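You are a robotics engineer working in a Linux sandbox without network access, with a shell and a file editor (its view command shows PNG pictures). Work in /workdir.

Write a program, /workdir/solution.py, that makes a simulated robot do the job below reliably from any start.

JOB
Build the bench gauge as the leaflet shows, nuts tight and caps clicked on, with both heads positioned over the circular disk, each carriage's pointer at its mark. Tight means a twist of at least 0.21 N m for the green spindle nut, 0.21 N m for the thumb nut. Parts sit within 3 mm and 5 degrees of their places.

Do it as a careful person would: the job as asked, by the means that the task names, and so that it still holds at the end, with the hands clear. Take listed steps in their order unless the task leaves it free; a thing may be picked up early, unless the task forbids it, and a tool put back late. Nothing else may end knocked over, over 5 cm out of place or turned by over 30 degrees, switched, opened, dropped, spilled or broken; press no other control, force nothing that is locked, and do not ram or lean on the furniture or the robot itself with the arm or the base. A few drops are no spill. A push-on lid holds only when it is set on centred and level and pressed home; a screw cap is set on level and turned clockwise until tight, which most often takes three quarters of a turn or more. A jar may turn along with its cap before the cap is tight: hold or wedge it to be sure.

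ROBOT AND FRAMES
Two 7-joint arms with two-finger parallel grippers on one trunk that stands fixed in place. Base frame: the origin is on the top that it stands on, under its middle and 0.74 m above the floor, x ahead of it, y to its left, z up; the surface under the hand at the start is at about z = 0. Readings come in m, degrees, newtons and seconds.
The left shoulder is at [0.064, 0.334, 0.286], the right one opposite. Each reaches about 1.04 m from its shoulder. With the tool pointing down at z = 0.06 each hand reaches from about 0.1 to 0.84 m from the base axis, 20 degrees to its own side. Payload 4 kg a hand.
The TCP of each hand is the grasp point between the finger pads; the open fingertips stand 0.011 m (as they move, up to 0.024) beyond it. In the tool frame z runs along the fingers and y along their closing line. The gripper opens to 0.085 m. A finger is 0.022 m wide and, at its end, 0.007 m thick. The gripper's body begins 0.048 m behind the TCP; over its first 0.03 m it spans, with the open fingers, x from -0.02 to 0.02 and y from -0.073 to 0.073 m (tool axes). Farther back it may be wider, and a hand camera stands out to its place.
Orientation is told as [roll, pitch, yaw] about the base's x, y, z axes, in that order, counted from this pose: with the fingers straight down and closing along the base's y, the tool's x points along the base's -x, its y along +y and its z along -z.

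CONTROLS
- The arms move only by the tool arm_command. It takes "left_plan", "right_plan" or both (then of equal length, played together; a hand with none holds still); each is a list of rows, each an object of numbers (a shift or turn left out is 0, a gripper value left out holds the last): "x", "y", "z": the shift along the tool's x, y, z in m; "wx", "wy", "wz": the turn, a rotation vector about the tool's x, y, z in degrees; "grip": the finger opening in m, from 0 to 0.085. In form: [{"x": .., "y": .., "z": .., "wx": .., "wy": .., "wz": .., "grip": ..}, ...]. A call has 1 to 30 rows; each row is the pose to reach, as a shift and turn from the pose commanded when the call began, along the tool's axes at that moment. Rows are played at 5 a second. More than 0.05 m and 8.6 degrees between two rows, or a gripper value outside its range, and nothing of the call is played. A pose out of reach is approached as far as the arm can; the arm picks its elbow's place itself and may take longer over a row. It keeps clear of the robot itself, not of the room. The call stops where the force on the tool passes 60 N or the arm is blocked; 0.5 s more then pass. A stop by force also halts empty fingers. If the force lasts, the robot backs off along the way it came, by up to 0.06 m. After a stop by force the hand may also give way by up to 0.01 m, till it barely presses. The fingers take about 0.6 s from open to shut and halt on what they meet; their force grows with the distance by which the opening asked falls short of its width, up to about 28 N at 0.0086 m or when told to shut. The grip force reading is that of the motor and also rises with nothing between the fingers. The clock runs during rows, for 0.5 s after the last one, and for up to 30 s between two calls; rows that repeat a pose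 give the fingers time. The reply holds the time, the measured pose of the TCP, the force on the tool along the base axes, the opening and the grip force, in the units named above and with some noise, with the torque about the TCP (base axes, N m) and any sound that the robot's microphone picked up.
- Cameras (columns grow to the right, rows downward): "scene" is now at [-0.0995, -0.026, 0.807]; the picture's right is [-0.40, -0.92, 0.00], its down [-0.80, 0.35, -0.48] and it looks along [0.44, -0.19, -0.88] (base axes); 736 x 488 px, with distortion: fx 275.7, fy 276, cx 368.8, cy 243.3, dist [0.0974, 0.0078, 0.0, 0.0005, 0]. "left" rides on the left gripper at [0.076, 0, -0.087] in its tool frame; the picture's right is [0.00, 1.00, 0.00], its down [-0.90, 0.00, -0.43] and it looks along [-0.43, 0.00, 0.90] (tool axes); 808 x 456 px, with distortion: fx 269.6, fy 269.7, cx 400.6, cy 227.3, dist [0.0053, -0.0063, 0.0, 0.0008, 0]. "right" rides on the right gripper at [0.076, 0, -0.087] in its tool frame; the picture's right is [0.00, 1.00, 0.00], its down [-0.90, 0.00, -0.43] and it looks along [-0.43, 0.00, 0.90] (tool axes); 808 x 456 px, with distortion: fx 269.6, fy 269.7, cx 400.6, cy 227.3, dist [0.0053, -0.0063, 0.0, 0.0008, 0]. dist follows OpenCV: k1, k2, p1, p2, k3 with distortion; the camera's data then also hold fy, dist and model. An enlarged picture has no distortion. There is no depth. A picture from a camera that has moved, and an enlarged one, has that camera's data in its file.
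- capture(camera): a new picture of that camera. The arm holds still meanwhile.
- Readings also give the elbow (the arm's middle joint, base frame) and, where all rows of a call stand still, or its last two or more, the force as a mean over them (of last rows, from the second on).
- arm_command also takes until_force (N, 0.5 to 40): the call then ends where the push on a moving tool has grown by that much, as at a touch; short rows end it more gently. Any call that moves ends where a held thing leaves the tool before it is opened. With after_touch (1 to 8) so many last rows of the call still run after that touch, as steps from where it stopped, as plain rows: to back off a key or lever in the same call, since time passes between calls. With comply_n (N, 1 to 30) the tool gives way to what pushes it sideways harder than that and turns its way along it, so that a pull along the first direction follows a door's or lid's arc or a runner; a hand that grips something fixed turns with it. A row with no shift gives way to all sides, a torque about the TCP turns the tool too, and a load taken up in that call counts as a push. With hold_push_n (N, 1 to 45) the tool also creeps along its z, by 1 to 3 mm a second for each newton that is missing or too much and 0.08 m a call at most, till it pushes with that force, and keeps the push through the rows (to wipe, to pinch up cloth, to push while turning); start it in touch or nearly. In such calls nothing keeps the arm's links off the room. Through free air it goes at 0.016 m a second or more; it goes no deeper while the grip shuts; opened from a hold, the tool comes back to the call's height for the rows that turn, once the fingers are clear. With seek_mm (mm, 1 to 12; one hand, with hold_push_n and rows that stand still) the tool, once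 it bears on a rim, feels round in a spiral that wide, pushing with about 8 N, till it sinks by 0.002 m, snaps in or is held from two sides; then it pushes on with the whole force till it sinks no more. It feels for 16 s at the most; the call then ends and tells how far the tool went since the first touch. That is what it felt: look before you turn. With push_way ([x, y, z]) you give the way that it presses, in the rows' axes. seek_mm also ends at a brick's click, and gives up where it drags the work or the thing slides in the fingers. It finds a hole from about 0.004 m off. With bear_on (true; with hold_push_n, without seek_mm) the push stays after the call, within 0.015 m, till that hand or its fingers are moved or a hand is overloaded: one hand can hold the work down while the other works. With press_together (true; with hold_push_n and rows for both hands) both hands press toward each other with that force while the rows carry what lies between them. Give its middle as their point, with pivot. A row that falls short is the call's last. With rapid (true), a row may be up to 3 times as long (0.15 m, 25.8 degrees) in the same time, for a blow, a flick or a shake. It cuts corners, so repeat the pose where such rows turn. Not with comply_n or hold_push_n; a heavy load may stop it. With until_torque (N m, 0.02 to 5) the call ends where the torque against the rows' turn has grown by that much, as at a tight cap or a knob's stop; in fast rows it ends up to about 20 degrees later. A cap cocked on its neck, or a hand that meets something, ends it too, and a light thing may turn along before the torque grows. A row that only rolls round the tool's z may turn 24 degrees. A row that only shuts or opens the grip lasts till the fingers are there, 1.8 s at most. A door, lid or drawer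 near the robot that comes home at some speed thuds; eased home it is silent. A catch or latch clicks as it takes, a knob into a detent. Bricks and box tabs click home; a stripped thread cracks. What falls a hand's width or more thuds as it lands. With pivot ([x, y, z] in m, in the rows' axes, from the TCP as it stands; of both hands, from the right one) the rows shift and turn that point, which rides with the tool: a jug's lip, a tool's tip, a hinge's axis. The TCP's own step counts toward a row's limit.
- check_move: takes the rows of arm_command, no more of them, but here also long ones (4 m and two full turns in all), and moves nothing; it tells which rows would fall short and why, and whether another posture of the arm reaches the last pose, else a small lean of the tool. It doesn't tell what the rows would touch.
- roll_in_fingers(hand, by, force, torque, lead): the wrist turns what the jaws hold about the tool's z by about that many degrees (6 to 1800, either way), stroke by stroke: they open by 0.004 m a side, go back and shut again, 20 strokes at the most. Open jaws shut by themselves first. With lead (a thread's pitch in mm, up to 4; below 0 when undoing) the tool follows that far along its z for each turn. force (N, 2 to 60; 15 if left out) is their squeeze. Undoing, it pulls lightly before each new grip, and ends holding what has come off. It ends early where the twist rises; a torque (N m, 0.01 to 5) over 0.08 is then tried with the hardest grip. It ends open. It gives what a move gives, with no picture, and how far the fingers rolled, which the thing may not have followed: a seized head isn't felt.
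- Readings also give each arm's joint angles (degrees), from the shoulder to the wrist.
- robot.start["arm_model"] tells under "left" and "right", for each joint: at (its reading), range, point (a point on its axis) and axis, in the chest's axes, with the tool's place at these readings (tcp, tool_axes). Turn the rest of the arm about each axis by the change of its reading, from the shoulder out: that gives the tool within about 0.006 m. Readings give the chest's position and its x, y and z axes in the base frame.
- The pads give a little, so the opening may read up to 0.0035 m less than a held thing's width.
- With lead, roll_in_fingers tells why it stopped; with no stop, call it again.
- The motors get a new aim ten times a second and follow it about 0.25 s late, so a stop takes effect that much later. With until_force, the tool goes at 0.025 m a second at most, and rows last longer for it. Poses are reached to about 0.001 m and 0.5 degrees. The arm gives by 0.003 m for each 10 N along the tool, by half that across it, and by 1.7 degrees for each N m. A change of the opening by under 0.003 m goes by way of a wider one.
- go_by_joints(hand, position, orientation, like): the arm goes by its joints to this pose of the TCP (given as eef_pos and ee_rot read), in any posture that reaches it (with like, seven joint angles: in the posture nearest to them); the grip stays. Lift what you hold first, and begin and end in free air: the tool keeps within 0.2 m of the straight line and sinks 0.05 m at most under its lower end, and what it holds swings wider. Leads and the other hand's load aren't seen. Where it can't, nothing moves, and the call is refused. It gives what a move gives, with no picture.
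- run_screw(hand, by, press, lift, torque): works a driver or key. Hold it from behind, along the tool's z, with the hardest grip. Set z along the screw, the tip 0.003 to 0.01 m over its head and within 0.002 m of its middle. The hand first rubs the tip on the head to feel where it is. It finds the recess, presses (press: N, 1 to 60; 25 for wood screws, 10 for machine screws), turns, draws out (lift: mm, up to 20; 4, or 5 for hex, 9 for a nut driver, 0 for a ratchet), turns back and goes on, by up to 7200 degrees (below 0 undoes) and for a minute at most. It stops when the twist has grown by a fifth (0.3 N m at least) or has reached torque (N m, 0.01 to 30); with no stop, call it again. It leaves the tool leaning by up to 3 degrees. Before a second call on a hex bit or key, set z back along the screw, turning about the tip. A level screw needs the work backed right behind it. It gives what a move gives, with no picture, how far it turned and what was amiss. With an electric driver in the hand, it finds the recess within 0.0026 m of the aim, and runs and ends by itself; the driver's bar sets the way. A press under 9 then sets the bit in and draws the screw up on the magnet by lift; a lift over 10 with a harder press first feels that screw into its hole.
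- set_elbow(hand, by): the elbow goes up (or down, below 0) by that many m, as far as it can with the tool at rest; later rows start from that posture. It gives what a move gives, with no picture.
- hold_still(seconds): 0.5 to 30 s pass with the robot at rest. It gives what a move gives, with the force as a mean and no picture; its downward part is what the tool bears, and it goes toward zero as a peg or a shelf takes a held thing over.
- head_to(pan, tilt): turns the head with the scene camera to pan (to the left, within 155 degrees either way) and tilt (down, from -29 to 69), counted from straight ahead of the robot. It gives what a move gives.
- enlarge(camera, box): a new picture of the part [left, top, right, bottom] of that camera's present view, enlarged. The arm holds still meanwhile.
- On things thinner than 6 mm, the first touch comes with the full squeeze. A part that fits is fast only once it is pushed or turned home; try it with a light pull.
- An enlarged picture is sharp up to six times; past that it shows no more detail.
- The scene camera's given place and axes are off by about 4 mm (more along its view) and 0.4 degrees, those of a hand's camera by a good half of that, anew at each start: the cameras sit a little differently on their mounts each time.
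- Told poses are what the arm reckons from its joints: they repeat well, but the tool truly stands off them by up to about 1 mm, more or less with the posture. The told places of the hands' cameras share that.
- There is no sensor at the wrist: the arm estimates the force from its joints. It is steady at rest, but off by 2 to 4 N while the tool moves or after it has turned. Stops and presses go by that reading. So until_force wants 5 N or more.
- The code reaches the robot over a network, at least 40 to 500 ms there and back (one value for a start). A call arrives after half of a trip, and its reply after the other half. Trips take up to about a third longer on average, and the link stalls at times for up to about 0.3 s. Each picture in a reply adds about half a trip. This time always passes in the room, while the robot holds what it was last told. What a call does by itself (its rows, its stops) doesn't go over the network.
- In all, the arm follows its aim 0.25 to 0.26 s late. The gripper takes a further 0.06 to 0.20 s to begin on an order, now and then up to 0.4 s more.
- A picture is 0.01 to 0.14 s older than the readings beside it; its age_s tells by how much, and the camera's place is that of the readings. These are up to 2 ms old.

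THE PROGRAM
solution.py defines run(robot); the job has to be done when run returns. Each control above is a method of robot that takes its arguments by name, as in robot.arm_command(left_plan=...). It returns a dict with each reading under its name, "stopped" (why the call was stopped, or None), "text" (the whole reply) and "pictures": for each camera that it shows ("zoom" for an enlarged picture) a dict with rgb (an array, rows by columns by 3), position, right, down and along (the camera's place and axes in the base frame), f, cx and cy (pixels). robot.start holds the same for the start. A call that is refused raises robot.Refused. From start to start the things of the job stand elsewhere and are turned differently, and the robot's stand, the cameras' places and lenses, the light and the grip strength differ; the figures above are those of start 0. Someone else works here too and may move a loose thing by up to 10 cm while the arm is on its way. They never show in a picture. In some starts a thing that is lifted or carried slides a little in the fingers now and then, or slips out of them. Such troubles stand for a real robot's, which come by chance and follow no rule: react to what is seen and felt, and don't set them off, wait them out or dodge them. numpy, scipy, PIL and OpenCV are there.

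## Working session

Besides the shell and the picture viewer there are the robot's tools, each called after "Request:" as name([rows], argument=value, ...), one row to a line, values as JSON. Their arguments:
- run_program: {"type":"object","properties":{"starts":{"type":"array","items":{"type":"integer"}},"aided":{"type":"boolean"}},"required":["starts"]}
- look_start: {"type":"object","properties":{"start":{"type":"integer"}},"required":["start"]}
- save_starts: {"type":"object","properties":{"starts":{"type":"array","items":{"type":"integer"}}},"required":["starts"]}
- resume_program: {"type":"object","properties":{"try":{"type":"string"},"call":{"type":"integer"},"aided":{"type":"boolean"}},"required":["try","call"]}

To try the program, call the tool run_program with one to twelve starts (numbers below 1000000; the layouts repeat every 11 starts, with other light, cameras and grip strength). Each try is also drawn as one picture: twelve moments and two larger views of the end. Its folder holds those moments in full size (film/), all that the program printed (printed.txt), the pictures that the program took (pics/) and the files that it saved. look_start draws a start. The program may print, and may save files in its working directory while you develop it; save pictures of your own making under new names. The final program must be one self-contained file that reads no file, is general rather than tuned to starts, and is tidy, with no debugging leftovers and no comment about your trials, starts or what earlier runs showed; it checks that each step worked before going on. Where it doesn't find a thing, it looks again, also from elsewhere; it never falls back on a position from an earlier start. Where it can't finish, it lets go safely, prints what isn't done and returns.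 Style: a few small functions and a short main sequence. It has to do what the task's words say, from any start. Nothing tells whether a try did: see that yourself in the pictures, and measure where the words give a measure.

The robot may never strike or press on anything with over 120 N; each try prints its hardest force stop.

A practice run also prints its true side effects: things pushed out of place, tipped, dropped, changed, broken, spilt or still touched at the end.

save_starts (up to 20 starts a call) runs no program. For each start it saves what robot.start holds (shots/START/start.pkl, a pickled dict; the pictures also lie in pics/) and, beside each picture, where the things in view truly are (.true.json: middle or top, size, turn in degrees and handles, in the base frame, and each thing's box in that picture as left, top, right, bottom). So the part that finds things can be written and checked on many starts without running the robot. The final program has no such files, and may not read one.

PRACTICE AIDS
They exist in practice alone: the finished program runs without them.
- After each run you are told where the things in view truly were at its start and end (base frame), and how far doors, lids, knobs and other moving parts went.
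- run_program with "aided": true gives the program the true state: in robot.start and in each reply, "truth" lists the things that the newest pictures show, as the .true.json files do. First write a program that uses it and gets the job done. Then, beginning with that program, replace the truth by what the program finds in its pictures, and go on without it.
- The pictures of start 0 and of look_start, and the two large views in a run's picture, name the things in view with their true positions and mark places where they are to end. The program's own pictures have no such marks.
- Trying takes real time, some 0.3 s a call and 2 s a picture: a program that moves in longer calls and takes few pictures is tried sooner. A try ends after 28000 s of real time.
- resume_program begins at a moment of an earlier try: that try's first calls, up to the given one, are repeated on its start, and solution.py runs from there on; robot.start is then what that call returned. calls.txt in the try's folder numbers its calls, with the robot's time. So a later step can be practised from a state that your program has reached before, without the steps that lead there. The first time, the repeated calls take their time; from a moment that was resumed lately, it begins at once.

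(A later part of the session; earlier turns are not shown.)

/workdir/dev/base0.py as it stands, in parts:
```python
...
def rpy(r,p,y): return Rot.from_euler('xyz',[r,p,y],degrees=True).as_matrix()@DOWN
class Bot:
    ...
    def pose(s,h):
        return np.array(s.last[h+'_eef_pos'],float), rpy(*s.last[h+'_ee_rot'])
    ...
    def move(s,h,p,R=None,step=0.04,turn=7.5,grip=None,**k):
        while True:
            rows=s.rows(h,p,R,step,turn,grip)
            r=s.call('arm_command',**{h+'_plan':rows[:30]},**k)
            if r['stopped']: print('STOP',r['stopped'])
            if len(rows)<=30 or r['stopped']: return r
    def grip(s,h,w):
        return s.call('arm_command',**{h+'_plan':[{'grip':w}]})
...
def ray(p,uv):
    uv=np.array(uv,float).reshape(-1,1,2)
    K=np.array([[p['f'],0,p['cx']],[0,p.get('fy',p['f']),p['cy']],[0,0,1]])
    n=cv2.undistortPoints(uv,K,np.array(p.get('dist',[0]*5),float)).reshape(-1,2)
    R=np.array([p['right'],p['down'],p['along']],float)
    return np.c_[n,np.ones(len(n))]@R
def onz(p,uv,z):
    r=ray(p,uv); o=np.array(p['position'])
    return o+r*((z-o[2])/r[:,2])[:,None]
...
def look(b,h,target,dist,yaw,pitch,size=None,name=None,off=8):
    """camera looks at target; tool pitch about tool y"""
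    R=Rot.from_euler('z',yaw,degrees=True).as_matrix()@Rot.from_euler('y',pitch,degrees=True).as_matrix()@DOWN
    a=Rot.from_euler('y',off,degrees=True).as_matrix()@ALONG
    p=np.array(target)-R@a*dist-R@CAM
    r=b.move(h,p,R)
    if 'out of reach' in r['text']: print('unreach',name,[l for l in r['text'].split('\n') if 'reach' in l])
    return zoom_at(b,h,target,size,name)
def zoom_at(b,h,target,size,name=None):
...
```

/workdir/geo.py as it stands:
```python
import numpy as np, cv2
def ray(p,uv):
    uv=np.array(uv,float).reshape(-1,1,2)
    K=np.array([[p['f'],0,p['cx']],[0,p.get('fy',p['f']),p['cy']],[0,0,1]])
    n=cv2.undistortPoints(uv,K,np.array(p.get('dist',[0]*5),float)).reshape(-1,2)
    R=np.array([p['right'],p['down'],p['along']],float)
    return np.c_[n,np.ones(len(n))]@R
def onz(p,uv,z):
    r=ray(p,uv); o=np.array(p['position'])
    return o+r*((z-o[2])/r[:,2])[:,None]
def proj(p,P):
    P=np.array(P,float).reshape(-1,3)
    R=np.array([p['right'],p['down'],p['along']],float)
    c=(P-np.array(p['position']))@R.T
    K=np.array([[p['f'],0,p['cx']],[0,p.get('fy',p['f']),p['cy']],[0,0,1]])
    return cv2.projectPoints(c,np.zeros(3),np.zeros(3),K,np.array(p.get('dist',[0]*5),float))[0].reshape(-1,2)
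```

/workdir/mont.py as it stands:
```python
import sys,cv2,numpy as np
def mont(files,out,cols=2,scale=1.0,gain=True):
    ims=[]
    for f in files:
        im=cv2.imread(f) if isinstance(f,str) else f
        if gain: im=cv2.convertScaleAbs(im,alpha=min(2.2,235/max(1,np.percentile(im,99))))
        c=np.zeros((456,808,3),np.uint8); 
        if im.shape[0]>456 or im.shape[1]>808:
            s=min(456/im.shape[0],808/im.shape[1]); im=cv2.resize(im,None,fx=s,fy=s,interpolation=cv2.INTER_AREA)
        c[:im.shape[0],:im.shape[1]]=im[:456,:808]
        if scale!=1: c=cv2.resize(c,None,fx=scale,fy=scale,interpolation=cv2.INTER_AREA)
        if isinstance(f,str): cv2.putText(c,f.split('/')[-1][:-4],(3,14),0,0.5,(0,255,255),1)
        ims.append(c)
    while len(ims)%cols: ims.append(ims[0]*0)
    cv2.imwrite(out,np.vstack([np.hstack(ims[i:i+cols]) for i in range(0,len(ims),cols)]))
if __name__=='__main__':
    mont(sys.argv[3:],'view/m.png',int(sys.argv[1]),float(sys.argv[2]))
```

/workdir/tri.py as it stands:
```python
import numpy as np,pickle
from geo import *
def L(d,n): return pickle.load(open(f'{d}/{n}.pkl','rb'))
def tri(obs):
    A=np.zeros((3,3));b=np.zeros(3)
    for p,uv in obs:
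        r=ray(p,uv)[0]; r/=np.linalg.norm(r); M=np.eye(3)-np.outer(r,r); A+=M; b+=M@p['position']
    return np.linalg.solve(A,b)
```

Request:
run_program(starts=[0,1,3,6,9], aided=true)

```text
start 0: the program ran to its end; ended at 27 s after 21 calls; force stops 0; side effects: none; picture: runs/007_start0/film.png
truly, at the start (base frame, m): brass spacer ring middle [0.482, -0.213, 0.005], turned 149.0 degrees; small turntable middle [0.433, -0.516, 0.014], turned -126.0 degrees; disk rest middle [0.25, -0.442, 0.009], turned 99.0 degrees; disk rest middle [0.502, -0.308, 0.009], turned -5.0 degrees; disk rest middle [0.276, -0.391, 0.009], turned 25.0 degrees; small circular disk middle [0.389, 0.133, 0.01], turned 87.0 degrees; clamp collar middle [0.482, -0.028, 0.005], turned -81.0 degrees; small arm head middle [0.228, 0.144, 0.055], turned -18.0 degrees; head bracket middle [0.253, -0.649, 0.006], turned 51.0 degrees; small sensor head middle [0.212, 0.248, 0.049], turned 138.0 degrees; green spindle nut middle [0.463, -0.134, 0.008], turned -65.0 degrees; thumb nut middle [0.286, 0.134, 0.008], turned 56.0 degrees; lamp cap middle [0.454, -0.286, 0.011], turned -76.0 degrees; thumb nut middle [0.453, 0.233, 0.008], turned -12.0 degrees; filter cap middle [0.446, -0.082, 0.011], turned -32.0 degrees; red carriage middle [0.248, -0.305, 0.148], slid to 0.0 (shut 0.0, open 0.105)
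truly, at the end (base frame, m): brass spacer ring middle [0.482, -0.213, 0.005], turned 149.0 degrees; small turntable middle [0.433, -0.516, 0.014], turned -126.0 degrees; disk rest middle [0.25, -0.442, 0.009], turned 99.0 degrees; disk rest middle [0.502, -0.308, 0.009], turned -5.0 degrees; disk rest middle [0.276, -0.391, 0.009], turned 25.0 degrees; small circular disk middle [0.389, 0.133, 0.01], turned 87.0 degrees; clamp collar middle [0.482, -0.028, 0.005], turned -81.0 degrees; head bracket middle [0.14, -0.439, 0.006], turned 89.0 degrees; small arm head middle [0.228, 0.144, 0.055], turned -18.0 degrees; head bracket middle [0.253, -0.649, 0.006], turned 51.0 degrees; small sensor head middle [0.212, 0.248, 0.049], turned 138.0 degrees; green spindle nut middle [0.463, -0.134, 0.008], turned -65.0 degrees; thumb nut middle [0.286, 0.134, 0.008], turned 56.0 degrees; lamp cap middle [0.454, -0.286, 0.011], turned -76.0 degrees; thumb nut middle [0.453, 0.233, 0.008], turned -12.0 degrees; filter cap middle [0.446, -0.082, 0.011], turned -32.0 degrees
truly, parts that move: red carriage slides from 0 (shut) to 105 (open) mm: 0 at the start, 0 to 0 on the way, 0 at the end; blue carriage slides from 0 (shut) to 105 (open) mm: 0 at the start, 0 to 0 on the way, 0 at the end
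unreach arm2 ['left hand out of reach, approached as far as the arm can: row 1 (row 1: joint 6, 7 at its end (1 is at the shoulder); short by 0.01 m and 7.0 degrees)']
unreach sensor2 ['left hand out of reach, approached as far as the arm can: row 1 (row 1: joint 6, 7 at its end (1 is at the shoulder); short by 0.009 m and 7.0 degrees)']

start 1: the program ran to its end; ended at 30 s after 21 calls; force stops 0; side effects: none; picture: runs/007_start1/film.png
truly, at the start (base frame, m): brass spacer ring middle [0.252, -0.538, 0.005], turned 79.0 degrees; small turntable middle [0.367, -0.652, 0.014], turned -7.0 degrees; disk rest middle [0.33, -0.547, 0.009], turned 55.0 degrees; disk rest middle [0.441, -0.52, 0.009], turned 148.0 degrees; disk rest middle [0.202, -0.684, 0.009], turned -38.0 degrees; small circular disk middle [0.389, 0.11, 0.01], turned 23.0 degrees; clamp collar middle [0.307, -0.459, 0.005], turned 112.0 degrees; head bracket middle [0.416, -0.462, 0.006], turned -78.0 degrees; small arm head middle [0.124, 0.09, 0.055], turned -159.0 degrees; small sensor head middle [0.247, 0.256, 0.019], turned 54.0 degrees; green spindle nut middle [0.461, -0.192, 0.008], turned -40.0 degrees; thumb nut middle [0.258, 0.039, 0.008], turned 44.0 degrees; lamp cap middle [0.472, -0.388, 0.011], turned -108.0 degrees; thumb nut middle [0.327, 0.239, 0.008], turned 67.0 degrees; filter cap middle [0.483, -0.074, 0.011], turned -83.0 degrees; blue carriage middle [0.248, -0.085, 0.148], slid to 0.0 (shut 0.0, open 0.105)
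truly, at the end (base frame, m): brass spacer ring middle [0.252, -0.538, 0.005], turned 79.0 degrees; small turntable middle [0.367, -0.652, 0.014], turned -7.0 degrees; disk rest middle [0.33, -0.547, 0.009], turned 55.0 degrees; disk rest middle [0.441, -0.52, 0.009], turned 148.0 degrees; disk rest middle [0.202, -0.684, 0.009], turned -38.0 degrees; small circular disk middle [0.389, 0.11, 0.01], turned 23.0 degrees; clamp collar middle [0.307, -0.459, 0.005], turned 112.0 degrees; head bracket middle [0.416, -0.462, 0.006], turned -78.0 degrees; small arm head middle [0.124, 0.09, 0.055], turned -159.0 degrees; small sensor head middle [0.247, 0.256, 0.019], turned 54.0 degrees; green spindle nut middle [0.461, -0.192, 0.008], turned -40.0 degrees; thumb nut middle [0.258, 0.039, 0.008], turned 44.0 degrees; lamp cap middle [0.472, -0.388, 0.011], turned -108.0 degrees; thumb nut middle [0.327, 0.239, 0.008], turned 67.0 degrees; filter cap middle [0.483, -0.074, 0.011], turned -83.0 degrees; red carriage middle [0.248, -0.355, 0.148], slid to 0.0 (shut 0.0, open 0.105)
truly, parts that move: blue carriage slides from 0 (shut) to 105 (open) mm: 0 at the start, 0 to 0 on the way, 0 at the end; red carriage slides from 0 (shut) to 105 (open) mm: 0 at the start, 0 to 0 on the way, 0 at the end
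unreach arm2 ['left hand out of reach, approached as far as the arm can: row 1 (row 1: joint 6, 7 at its end (1 is at the shoulder); short by 0.009 m and 6.0 degrees)']
unreach sensor2 ['left hand out of reach, approached as far as the arm can: row 1 (row 1: joint 6, 7 at its end (1 is at the shoulder); short by 0.01 m and 7.0 degrees)']

start 3: the program ran to its end; ended at 29 s after 21 calls; force stops 0; side effects: none; picture: runs/007_start3/film.png
truly, at the start (base frame, m): brass spacer ring middle [0.43, -0.449, 0.005], turned 11.0 degrees; small turntable middle [0.332, -0.614, 0.014], turned 13.0 degrees; disk rest middle [0.161, -0.638, 0.009], turned 100.0 degrees; disk rest middle [0.174, -0.68, 0.009], turned -133.0 degrees; disk rest middle [0.46, -0.156, 0.009], turned 162.0 degrees; small circular disk middle [0.431, 0.069, 0.01], turned -174.0 degrees; clamp collar middle [0.442, -0.536, 0.005], turned 69.0 degrees; head bracket middle [0.138, -0.385, 0.006], turned -180.0 degrees; small arm head middle [0.204, -0.003, 0.055], turned 152.0 degrees; head bracket middle [0.191, -0.533, 0.006], turned -17.0 degrees; small sensor head middle [0.146, 0.121, 0.06], turned 139.0 degrees; green spindle nut middle [0.495, -0.23, 0.008], turned -10.0 degrees; thumb nut middle [0.271, 0.087, 0.008], turned -129.0 degrees; lamp cap middle [0.463, -0.357, 0.011], turned 161.0 degrees; thumb nut middle [0.296, 0.23, 0.008], turned -141.0 degrees; filter cap middle [0.479, -0.057, 0.011], turned -169.0 degrees
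truly, at the end (base frame, m): brass spacer ring middle [0.43, -0.449, 0.005], turned 11.0 degrees; small turntable middle [0.332, -0.614, 0.014], turned 13.0 degrees; disk rest middle [0.161, -0.638, 0.009], turned 100.0 degrees; disk rest middle [0.174, -0.68, 0.009], turned -133.0 degrees; disk rest middle [0.46, -0.156, 0.009], turned 162.0 degrees; small circular disk middle [0.431, 0.069, 0.01], turned -174.0 degrees; clamp collar middle [0.442, -0.536, 0.005], turned 69.0 degrees; head bracket middle [0.138, -0.385, 0.006], turned -180.0 degrees; small arm head middle [0.204, -0.003, 0.055], turned 152.0 degrees; head bracket middle [0.191, -0.533, 0.006], turned -17.0 degrees; small sensor head middle [0.146, 0.121, 0.06], turned 139.0 degrees; green spindle nut middle [0.495, -0.23, 0.008], turned -10.0 degrees; thumb nut middle [0.271, 0.087, 0.008], turned -129.0 degrees; lamp cap middle [0.463, -0.357, 0.011], turned 161.0 degrees; thumb nut middle [0.296, 0.23, 0.008], turned -141.0 degrees; filter cap middle [0.479, -0.057, 0.011], turned -169.0 degrees
unreach arm2 ['left hand out of reach, approached as far as the arm can: row 1 (row 1: joint 6, 7 at its end (1 is at the shoulder); short by 0.009 m and 6.0 degrees)']
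unreach sensor2 ['left hand out of reach, approached as far as the arm can: row 1 (row 1: joint 6, 7 at its end (1 is at the shoulder); short by 0.008 m and 6.0 degrees)']

start 6: the program ran to its end; ended at 31 s after 21 calls; force stops 0; side effects: none; picture: runs/007_start6/film.png
truly, at the start (base frame, m): brass spacer ring middle [0.481, -0.347, 0.005], turned 4.0 degrees; small turntable middle [0.37, -0.581, 0.014], turned 51.0 degrees; disk rest middle [0.274, -0.707, 0.009], turned 174.0 degrees; disk rest middle [0.096, -0.241, 0.009], turned -19.0 degrees; small circular disk middle [0.442, 0.019, 0.01], turned 86.0 degrees; clamp collar middle [0.498, -0.458, 0.005], turned -98.0 degrees; head bracket middle [0.23, -0.518, 0.006], turned -178.0 degrees; small arm head middle [0.223, 0.079, 0.067], turned 177.0 degrees; head bracket middle [0.098, -0.142, 0.006], turned -27.0 degrees; small sensor head middle [0.188, 0.219, 0.049], turned -126.0 degrees; green spindle nut middle [0.467, -0.161, 0.008], turned 137.0 degrees; thumb nut middle [0.265, 0.021, 0.008], turned -104.0 degrees; lamp cap middle [0.48, -0.239, 0.011], turned -27.0 degrees; thumb nut middle [0.329, 0.183, 0.008], turned 111.0 degrees; filter cap middle [0.465, -0.09, 0.011], turned 97.0 degrees; red carriage middle [0.248, -0.355, 0.148], slid to 0.0 (shut 0.0, open 0.105)
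truly, at the end (base frame, m): brass spacer ring middle [0.481, -0.347, 0.005], turned 4.0 degrees; small turntable middle [0.37, -0.581, 0.014], turned 51.0 degrees; disk rest middle [0.274, -0.707, 0.009], turned 174.0 degrees; disk rest middle [0.096, -0.241, 0.009], turned -19.0 degrees; small circular disk middle [0.442, 0.019, 0.01], turned 86.0 degrees; clamp collar middle [0.498, -0.458, 0.005], turned -98.0 degrees; head bracket middle [0.23, -0.518, 0.006], turned -178.0 degrees; small arm head middle [0.223, 0.079, 0.067], turned 177.0 degrees; head bracket middle [0.098, -0.142, 0.006], turned -27.0 degrees; small sensor head middle [0.188, 0.219, 0.049], turned -126.0 degrees; green spindle nut middle [0.467, -0.161, 0.008], turned 137.0 degrees; thumb nut middle [0.265, 0.021, 0.008], turned -104.0 degrees; lamp cap middle [0.48, -0.239, 0.011], turned -27.0 degrees; thumb nut middle [0.329, 0.183, 0.008], turned 111.0 degrees; filter cap middle [0.465, -0.09, 0.011], turned 97.0 degrees; red carriage middle [0.248, -0.355, 0.148], slid to 0.0 (shut 0.0, open 0.105)
truly, parts that move: red carriage slides from 0 (shut) to 105 (open) mm: 0 at the start, 0 to 0 on the way, 0 at the end; blue carriage slides from 0 (shut) to 105 (open) mm: 0 at the start, 0 to 0 on the way, 0 at the end
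unreach arm2 ['left hand out of reach, approached as far as the arm can: row 1 (row 1: joint 6, 7 at its end (1 is at the shoulder); short by 0.01 m and 6.0 degrees)']
unreach sensor1 ["left hand out of reach, approached as far as the arm can: row 5 (row 5: the arm would meet the robot's body; short by 0.009 m and 1.0 degrees)"]
unreach sensor2 ['left hand out of reach, approached as far as the arm can: row 1 (row 1: joint 6, 7 at its end (1 is at the shoulder); short by 0.009 m and 7.0 degrees)']

start 9: the program ran to its end; ended at 35 s after 21 calls; force stops 0; side effects: none; picture: runs/007_start9/film.png
truly, at the start (base frame, m): brass spacer ring middle [0.472, -0.313, 0.005], turned 79.0 degrees; small turntable middle [0.41, -0.613, 0.014], turned 51.0 degrees; disk rest middle [0.145, -0.262, 0.009], turned -124.0 degrees; small circular disk middle [0.429, 0.064, 0.01], turned -105.0 degrees; clamp collar middle [0.49, -0.248, 0.005], turned 77.0 degrees; head bracket middle [0.281, -0.51, 0.006], turned -173.0 degrees; small arm head middle [0.144, 0.062, 0.066], turned 142.0 degrees; small sensor head middle [0.22, 0.187, 0.049], turned 176.0 degrees; green spindle nut middle [0.44, -0.076, 0.008], turned 71.0 degrees; thumb nut middle [0.321, 0.051, 0.008], turned -79.0 degrees; lamp cap middle [0.372, -0.482, 0.011], turned -32.0 degrees; thumb nut middle [0.269, 0.068, 0.008], turned -82.0 degrees; filter cap middle [0.492, -0.181, 0.011], turned 148.0 degrees; blue carriage middle [0.248, -0.085, 0.148], slid to 0.0 (shut 0.0, open 0.105); red carriage middle [0.248, -0.355, 0.148], slid to 0.0 (shut 0.0, open 0.105)
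truly, at the end (base frame, m): brass spacer ring middle [0.472, -0.313, 0.005], turned 79.0 degrees; small turntable middle [0.41, -0.613, 0.014], turned 51.0 degrees; disk rest middle [0.25, -0.627, 0.009], turned -34.0 degrees; disk rest middle [0.145, -0.262, 0.009], turned -124.0 degrees; small circular disk middle [0.429, 0.064, 0.01], turned -105.0 degrees; clamp collar middle [0.49, -0.248, 0.005], turned 77.0 degrees; head bracket middle [0.281, -0.51, 0.006], turned -173.0 degrees; small arm head middle [0.144, 0.062, 0.066], turned 142.0 degrees; head bracket middle [0.196, -0.527, 0.006], turned -180.0 degrees; small sensor head middle [0.22, 0.187, 0.049], turned 176.0 degrees; green spindle nut middle [0.44, -0.076, 0.008], turned 71.0 degrees; thumb nut middle [0.321, 0.051, 0.008], turned -79.0 degrees; lamp cap middle [0.372, -0.482, 0.011], turned -32.0 degrees; thumb nut middle [0.269, 0.068, 0.008], turned -82.0 degrees; filter cap middle [0.492, -0.181, 0.011], turned 148.0 degrees; red carriage middle [0.248, -0.355, 0.148], slid to 0.0 (shut 0.0, open 0.105)
truly, parts that move: blue carriage slides from 0 (shut) to 105 (open) mm: 0 at the start, 0 to 0 on the way, 0 at the end; red carriage slides from 0 (shut) to 105 (open) mm: 0 at the start, 0 to 0 on the way, 0 at the end
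unreach arm2 ['left hand out of reach, approached as far as the arm can: row 1 (row 1: joint 6, 7 at its end (1 is at the shoulder); short by 0.008 m and 7.0 degrees)']
unreach sensor2 ['left hand out of reach, approached as far as the arm can: row 1 (row 1: joint 6, 7 at its end (1 is at the shoulder); short by 0.01 m and 7.0 degrees)']
```

```bash
cd /workdir; python3 - <<'E'
import cv2,numpy as np
rows=[]
for s,k in [(0,'arm'),(0,'sensor'),(1,'sensor'),(3,'sensor'),(6,'arm'),(9,'arm')]:
    ims=[]
    for i in range(3):
        im=cv2.imread(f'runs/007_start{s}/{k}{i}.png'); im=cv2.convertScaleAbs(im,alpha=min(2.2,235/np.percentile(im,99)))
        h,w=im.shape[:2]; c=np.zeros((456,808,3),np.uint8); c[:h,:w]=im
        c=cv2.resize(c[:,230:578],None,fx=0.85,fy=0.85,interpolation=cv2.INTER_AREA); cv2.putText(c,f'{s}{k}{i}',(3,14),0,.5,(0,255,255)); ims.append(c)
    rows.append(np.vstack(ims))
cv2.imwrite('view/m.png',np.hstack(rows))
E
```

```text
(no output)
```

View /workdir/view/m.png

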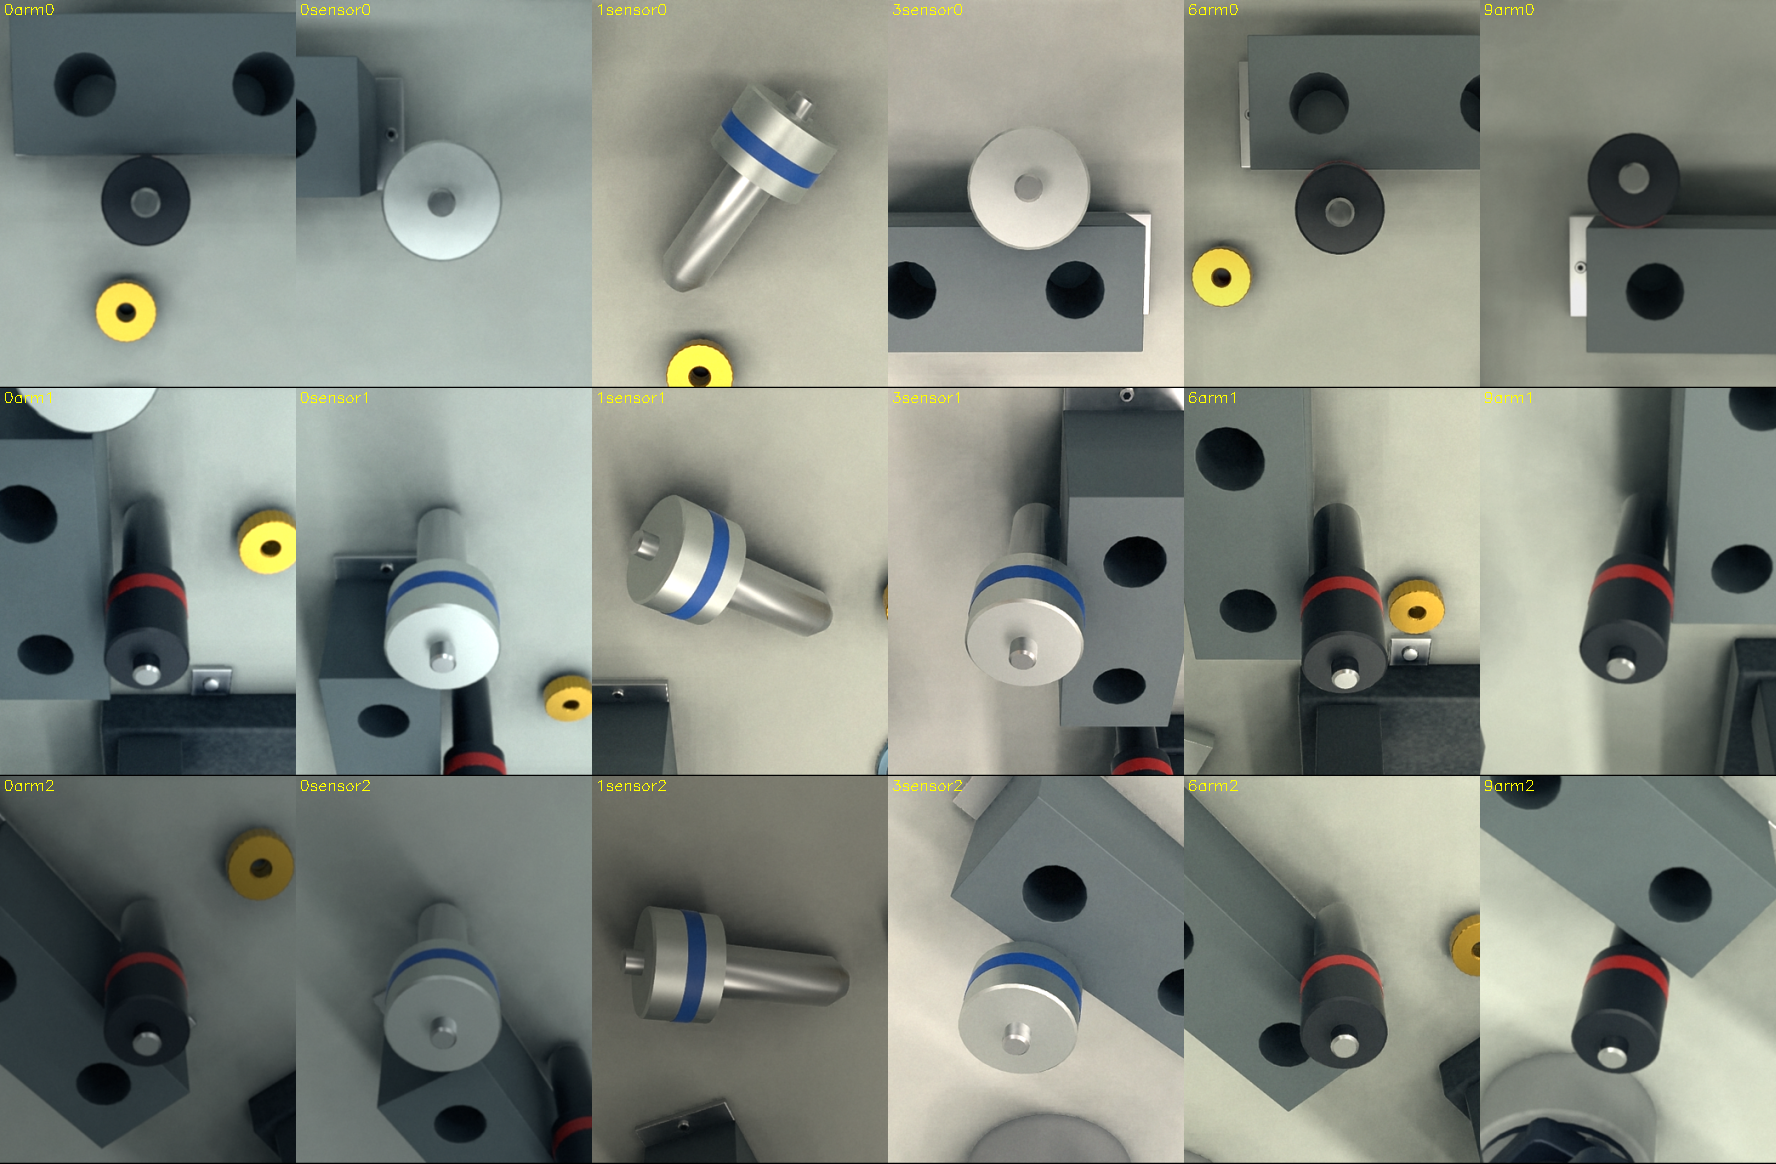

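```bash
cd /workdir; cat dev/base0.py > solution.py; cat >> solution.py <<'E'
def run(robot):
    b=Bot(robot)
    b.move('left',[0.40,0.05,0.30],rpy(0,0,90))
    b.move('right',[0.40,-0.45,0.40],rpy(0,0,90))
    T=np.array([0.40,0.05,0.38])
    look(b,'right',T,0.5,90,-64,0.34,'h_front85')
    b.grip('left',0.03); zoom_at(b,'right',T-[0,0,0.04],0.2,'h_front30')
    b.move('left',[0.40,0.05,0.30],rpy(0,0,179)); zoom_at(b,'right',T,0.34,'h_side')
    print(b.pose('left'))
    b.move('left',[0.35,0.3,0.35],rpy(0,0,90))
    # side view of the bridge
    look(b,'right',[0.26,-0.34,0.12],0.36,90,-55,0.25,'side')
    b.move('right',[0.35,-0.55,0.30],rpy(0,0,90))
    look(b,'right',[0.433,-0.516,0.014],0.2,90,0,0.14,'tt0',off=25)
    look(b,'right',[0.433,-0.516,0.014],0.25,90,-35,0.10,'tt1')
    b.move('right',[0.3,-0.6,0.25],rpy(0,0,90))
    look(b,'right',[0.253,-0.649,0.012],0.2,90,0,0.13,'br0',off=25)
    b.move('right',[0.45,-0.3,0.25],rpy(0,0,90))
    look(b,'right',[0.482,-0.213,0.01],0.2,90,0,0.07,'ring',off=25)
    look(b,'right',[0.463,-0.134,0.015],0.2,90,0,0.05,'green',off=25)
    look(b,'right',[0.482,-0.028,0.01],0.2,90,0,0.05,'collar',off=25)
    b.move('right',[0.4,-0.5,0.35],rpy(0,0,90))
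    look(b,'left',[0.389,0.133,0.01],0.25,90,0,0.14,'disk0',off=25)
    b.move('left',[0.45,0.15,0.25],rpy(0,0,179))
    look(b,'left',[0.389,0.133,0.01],0.22,179,-20,0.10,'disk1')
E
```

```text
(no output)
```

Request:
run_program(starts=[0])

```text
start 0: the program ran to its end; ended at 47 s after 32 calls; force stops 0; side effects: none; picture: runs/008_start0/film.png
truly, at the start (base frame, m): brass spacer ring middle [0.482, -0.213, 0.005], turned 149.0 degrees; small turntable middle [0.433, -0.516, 0.014], turned -126.0 degrees; disk rest middle [0.25, -0.442, 0.009], turned 99.0 degrees; disk rest middle [0.502, -0.308, 0.009], turned -5.0 degrees; disk rest middle [0.276, -0.391, 0.009], turned 25.0 degrees; small circular disk middle [0.389, 0.133, 0.01], turned 87.0 degrees; clamp collar middle [0.482, -0.028, 0.005], turned -81.0 degrees; small arm head middle [0.228, 0.144, 0.055], turned -18.0 degrees; head bracket middle [0.253, -0.649, 0.006], turned 51.0 degrees; small sensor head middle [0.212, 0.248, 0.049], turned 138.0 degrees; green spindle nut middle [0.463, -0.134, 0.008], turned -65.0 degrees; thumb nut middle [0.286, 0.134, 0.008], turned 56.0 degrees; lamp cap middle [0.454, -0.286, 0.011], turned -76.0 degrees; thumb nut middle [0.453, 0.233, 0.008], turned -12.0 degrees; filter cap middle [0.446, -0.082, 0.011], turned -32.0 degrees; red carriage middle [0.248, -0.305, 0.148], slid to 0.0 (shut 0.0, open 0.105)
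truly, at the end (base frame, m): brass spacer ring middle [0.482, -0.213, 0.005], turned 149.0 degrees; small turntable middle [0.433, -0.516, 0.014], turned -126.0 degrees; disk rest middle [0.25, -0.442, 0.009], turned 99.0 degrees; disk rest middle [0.502, -0.308, 0.009], turned -5.0 degrees; disk rest middle [0.276, -0.391, 0.009], turned 25.0 degrees; small circular disk middle [0.389, 0.133, 0.01], turned 87.0 degrees; clamp collar middle [0.482, -0.028, 0.005], turned -81.0 degrees; head bracket middle [0.14, -0.439, 0.006], turned 89.0 degrees; small arm head middle [0.228, 0.144, 0.055], turned -18.0 degrees; head bracket middle [0.253, -0.649, 0.006], turned 51.0 degrees; small sensor head middle [0.212, 0.248, 0.049], turned 138.0 degrees; green spindle nut middle [0.463, -0.134, 0.008], turned -65.0 degrees; thumb nut middle [0.286, 0.134, 0.008], turned 56.0 degrees; lamp cap middle [0.454, -0.286, 0.011], turned -76.0 degrees; thumb nut middle [0.453, 0.233, 0.008], turned -12.0 degrees; filter cap middle [0.446, -0.082, 0.011], turned -32.0 degrees
truly, parts that move: red carriage slides from 0 (shut) to 105 (open) mm: 0 at the start, 0 to 0 on the way, 0 at the end; blue carriage slides from 0 (shut) to 105 (open) mm: 0 at the start, 0 to 0 on the way, 0 at the end
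(array([0.4002, 0.0495, 0.2999]), array([[ 0.99987511, -0.01571331, -0.00169027],
       [-0.01570729, -0.99987045,  0.00351764],
       [-0.00174533, -0.00349065, -0.99999238]]))
```

```bash
cd /workdir; D=runs/008_start0; python3 mont.py 2 1 $D/{h_front85,h_front30,h_side,side,tt0,tt1,br0,disk1}.png
```

```text
(no output)
```

View /workdir/view/m.png

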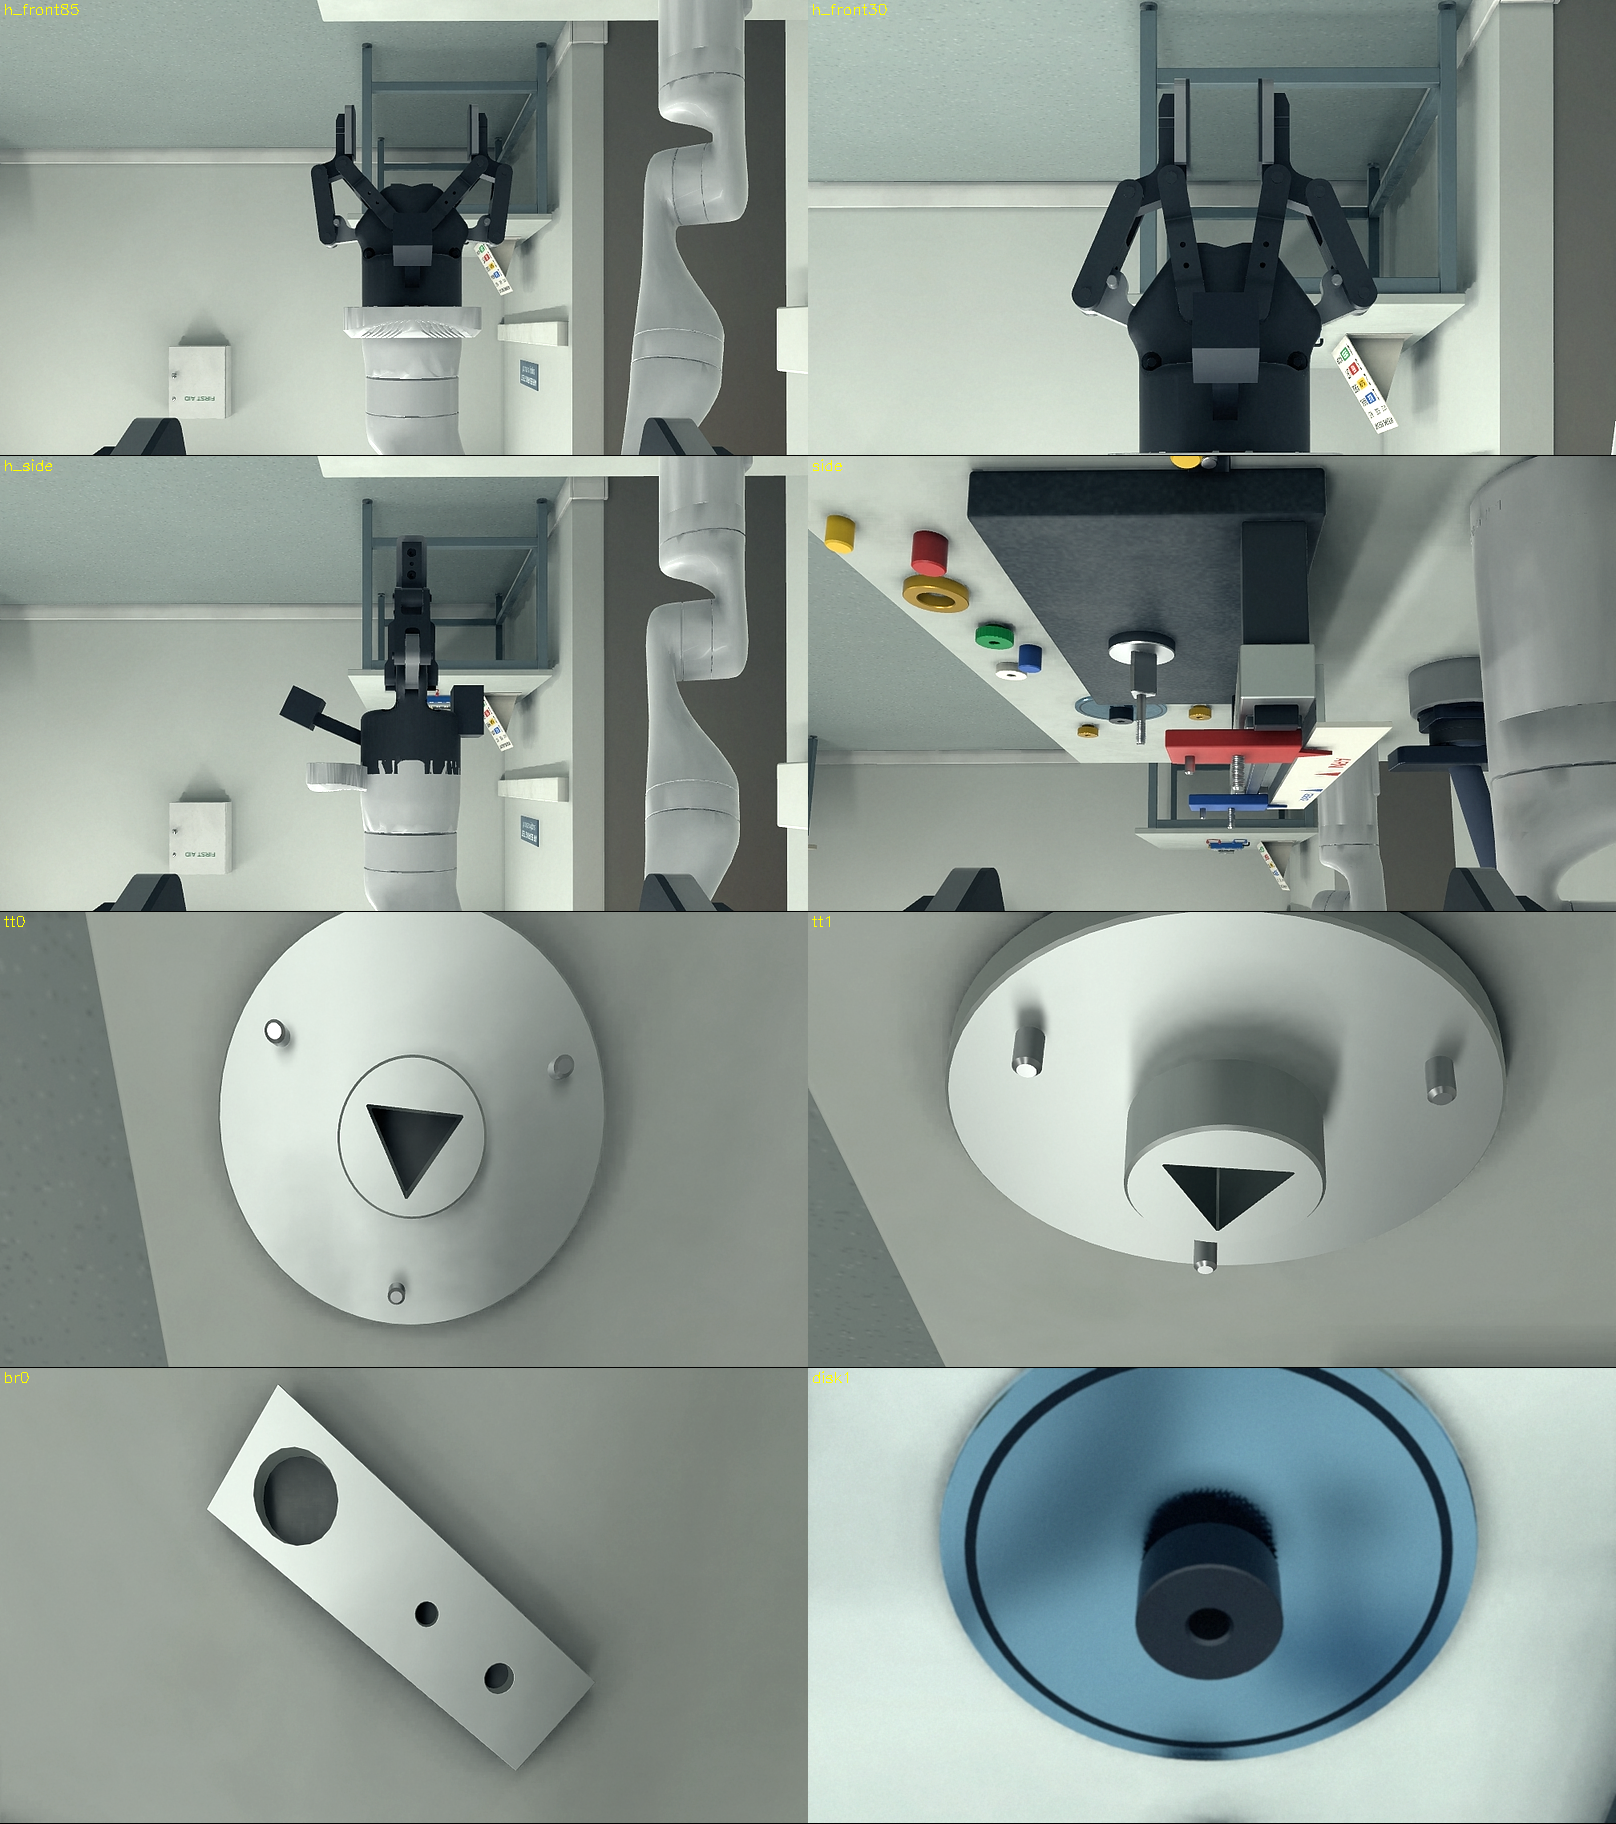

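```bash
cd /workdir; python3 - <<'E'
from tri import *
from scipy.spatial.transform import Rotation as Rot
np.set_printoptions(precision=4,suppress=True,linewidth=150)
d='runs/008_start0'
x=np.array([0.0001,0.0023,-0.0025,0.0036,-0.0095,0.0064])
def cor(p,x):
    R=np.array([p['right'],p['down'],p['along']]).T
    q=dict(p); q['position']=p['position']+R@x[:3]; R=R@Rot.from_rotvec(x[3:6]).as_matrix()
    q['right'],q['down'],q['along']=R.T; return q
C={n:cor(L(d,n),x) for n in 'h_front85 h_front30 h_side side tt0 tt1 br0 ring green collar'.split()}
def ony(p,uv,y):
    r=ray(p,uv); o=p['position']; return o+r*((y-o[1])/r[:,1])[:,None]
def hand(n,pts,y=0.05):
    P=ony(C[n],list(pts.values()),y)
    for k,q in zip(pts,P): print(n,k,np.round((q[[0,2]]-[0.40,0.30])*1000,1))
hand('h_front85',dict(tipin=(355,105),tipout=(345,105),padout=(336,115),knee=(312,170),knuck=(320,244),palm=(412,184),base=(362,280),wrist=(366,400)))
hand('h_front30',dict(tipin=(381,79),tipout=(367,79),padout=(351,95),knee=(313,184),knuck=(264,296),palm=(415,243),sh=(319,325),base=(332,420)))
hand('h_side',dict(tip=(399,80),link=(388,170),camlo=(293,229),camout=(279,259),camhi=(312,274),vis1=(306,306),vis2=(306,332),box1=(483,229),box2=(483,278),base=(362,270),wr=(365,420)))
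print('bridge'); pts=dict(beamfl=(432,189),beamrl=(505,189),beamft=(432,242),beamrt=(505,242),stripf=(511,266),stripr=(584,270),carf=(359,275),carft=(359,293),basef=(161,59),baser=(517,59))
for k,v in pts.items():
    y=-0.333 if k.startswith('car') else (-0.36 if 'base' in k else -0.35)
    print(k,ony(C['side'],v,y)[0])
print('pins',[tri([(C['tt0'],a),(C['tt1'],b)]) for a,b in [((274,118),(219,158)),((563,154),(633,184)),((396,384),(397,357))]])
print('tri',[tri([(C['tt0'],a),(C['tt1'],b)]) for a,b in [((366,192),(355,253)),((463,203),(486,261)),((406,287),(409,319))]])
print('hub',onz(C['tt0'],[(338,224),(486,224),(412,143),(412,306)],0.028))
print('plate',onz(C['tt0'],[(219,200),(605,200),(412,413)],0.008))
B=onz(C['br0'],[(278,16),(207,140),(516,402),(594,315),(296,128),(427,246),(499,310),(254,125),(338,131),(415,246),(439,246),(484,310),(514,310)],0.012)
c=B[:4].mean(0); u=B[2]+B[3]-B[0]-B[1]; u/=np.linalg.norm(u); v=np.cross([0,0,1],u)
print(c,np.c_[(B-c)@u,(B-c)@v]*1000)
print([np.linalg.norm(B[i]-B[i+1]) for i in (7,9,11)])
E
D=runs/008_start0; python3 mont.py 2 0.7 $D/{ring,green,collar,disk0}.png
```

```text
h_front85 tipin [ 41.4 -13.2]
h_front85 tipout [ 49.  -13.3]
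h_front85 padout [55.8 -5.8]
h_front85 knee [74.  35.5]
h_front85 knuck [68.2 91.2]
h_front85 palm [-1.1 46.6]
h_front85 base [ 36.8 118.4]
h_front85 wrist [ 34.1 208.3]
h_front30 tipin [ 14.5 -25.9]
h_front30 tipout [ 20.6 -26. ]
h_front30 padout [ 27.7 -19. ]
h_front30 knee [44.6 20. ]
h_front30 knuck [66.3 69.1]
h_front30 palm [-0.1 46.4]
h_front30 sh [42.2 82. ]
h_front30 base [ 36.7 123.8]
h_side tip [  8.4 -31.8]
h_side link [17.  35.9]
h_side camlo [88.7 79.7]
h_side camout [ 99.3 102.1]
h_side camhi [ 74.5 113.6]
h_side vis1 [ 79.1 137.6]
h_side vis2 [ 79.2 157.1]
h_side box1 [-53.9  80.7]
h_side box2 [-53.6 117.4]
h_side base [ 36.9 110.8]
h_side wr [ 35.2 223.2]
bridge
beamfl [ 0.2477 -0.35    0.1014]
beamrl [ 0.2081 -0.35    0.102 ]
beamft [ 0.2482 -0.35    0.1312]
beamrt [ 0.2092 -0.35    0.1318]
stripf [ 0.2064 -0.35    0.145 ]
stripr [ 0.1679 -0.35    0.1477]
carf [ 0.2889 -0.333   0.1448]
carft [ 0.2888 -0.333   0.155 ]
basef [ 0.3958 -0.36    0.0279]
baser [ 0.2005 -0.36    0.0316]
pins [array([ 0.4706, -0.5436,  0.019 ]), array([ 0.387 , -0.5339,  0.0185]), array([ 0.4369, -0.4664,  0.0191])]
tri [array([ 0.4444, -0.5242,  0.0283]), array([ 0.4168, -0.5211,  0.0284]), array([ 0.4333, -0.4985,  0.0282])]
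hub [[ 0.4524 -0.5159  0.028 ]
 [ 0.4093 -0.5156  0.028 ]
 [ 0.4308 -0.5361  0.028 ]
 [ 0.4309 -0.4929  0.028 ]]
plate [[ 0.492  -0.5231  0.008 ]
 [ 0.3696 -0.5222  0.008 ]
 [ 0.4308 -0.4528  0.008 ]]
[ 0.2519 -0.6472  0.012 ] [[-58.421   17.6239]
 [-58.4075 -17.6239]
 [ 58.3994 -17.4795]
 [ 58.4291  17.4795]
 [-40.8257   0.2266]
 [  6.0824   0.0701]
 [ 34.7299   0.1586]
 [-50.1976  -6.4489]
 [-31.4265   6.9216]
 [  3.3316  -2.1573]
 [  8.8327   2.297 ]
 [ 31.1531  -2.7402]
 [ 38.3059   3.0568]]
[np.float64(0.02304614276117721), np.float64(0.007078355069058321), np.float64(0.009206966026337771)]
```

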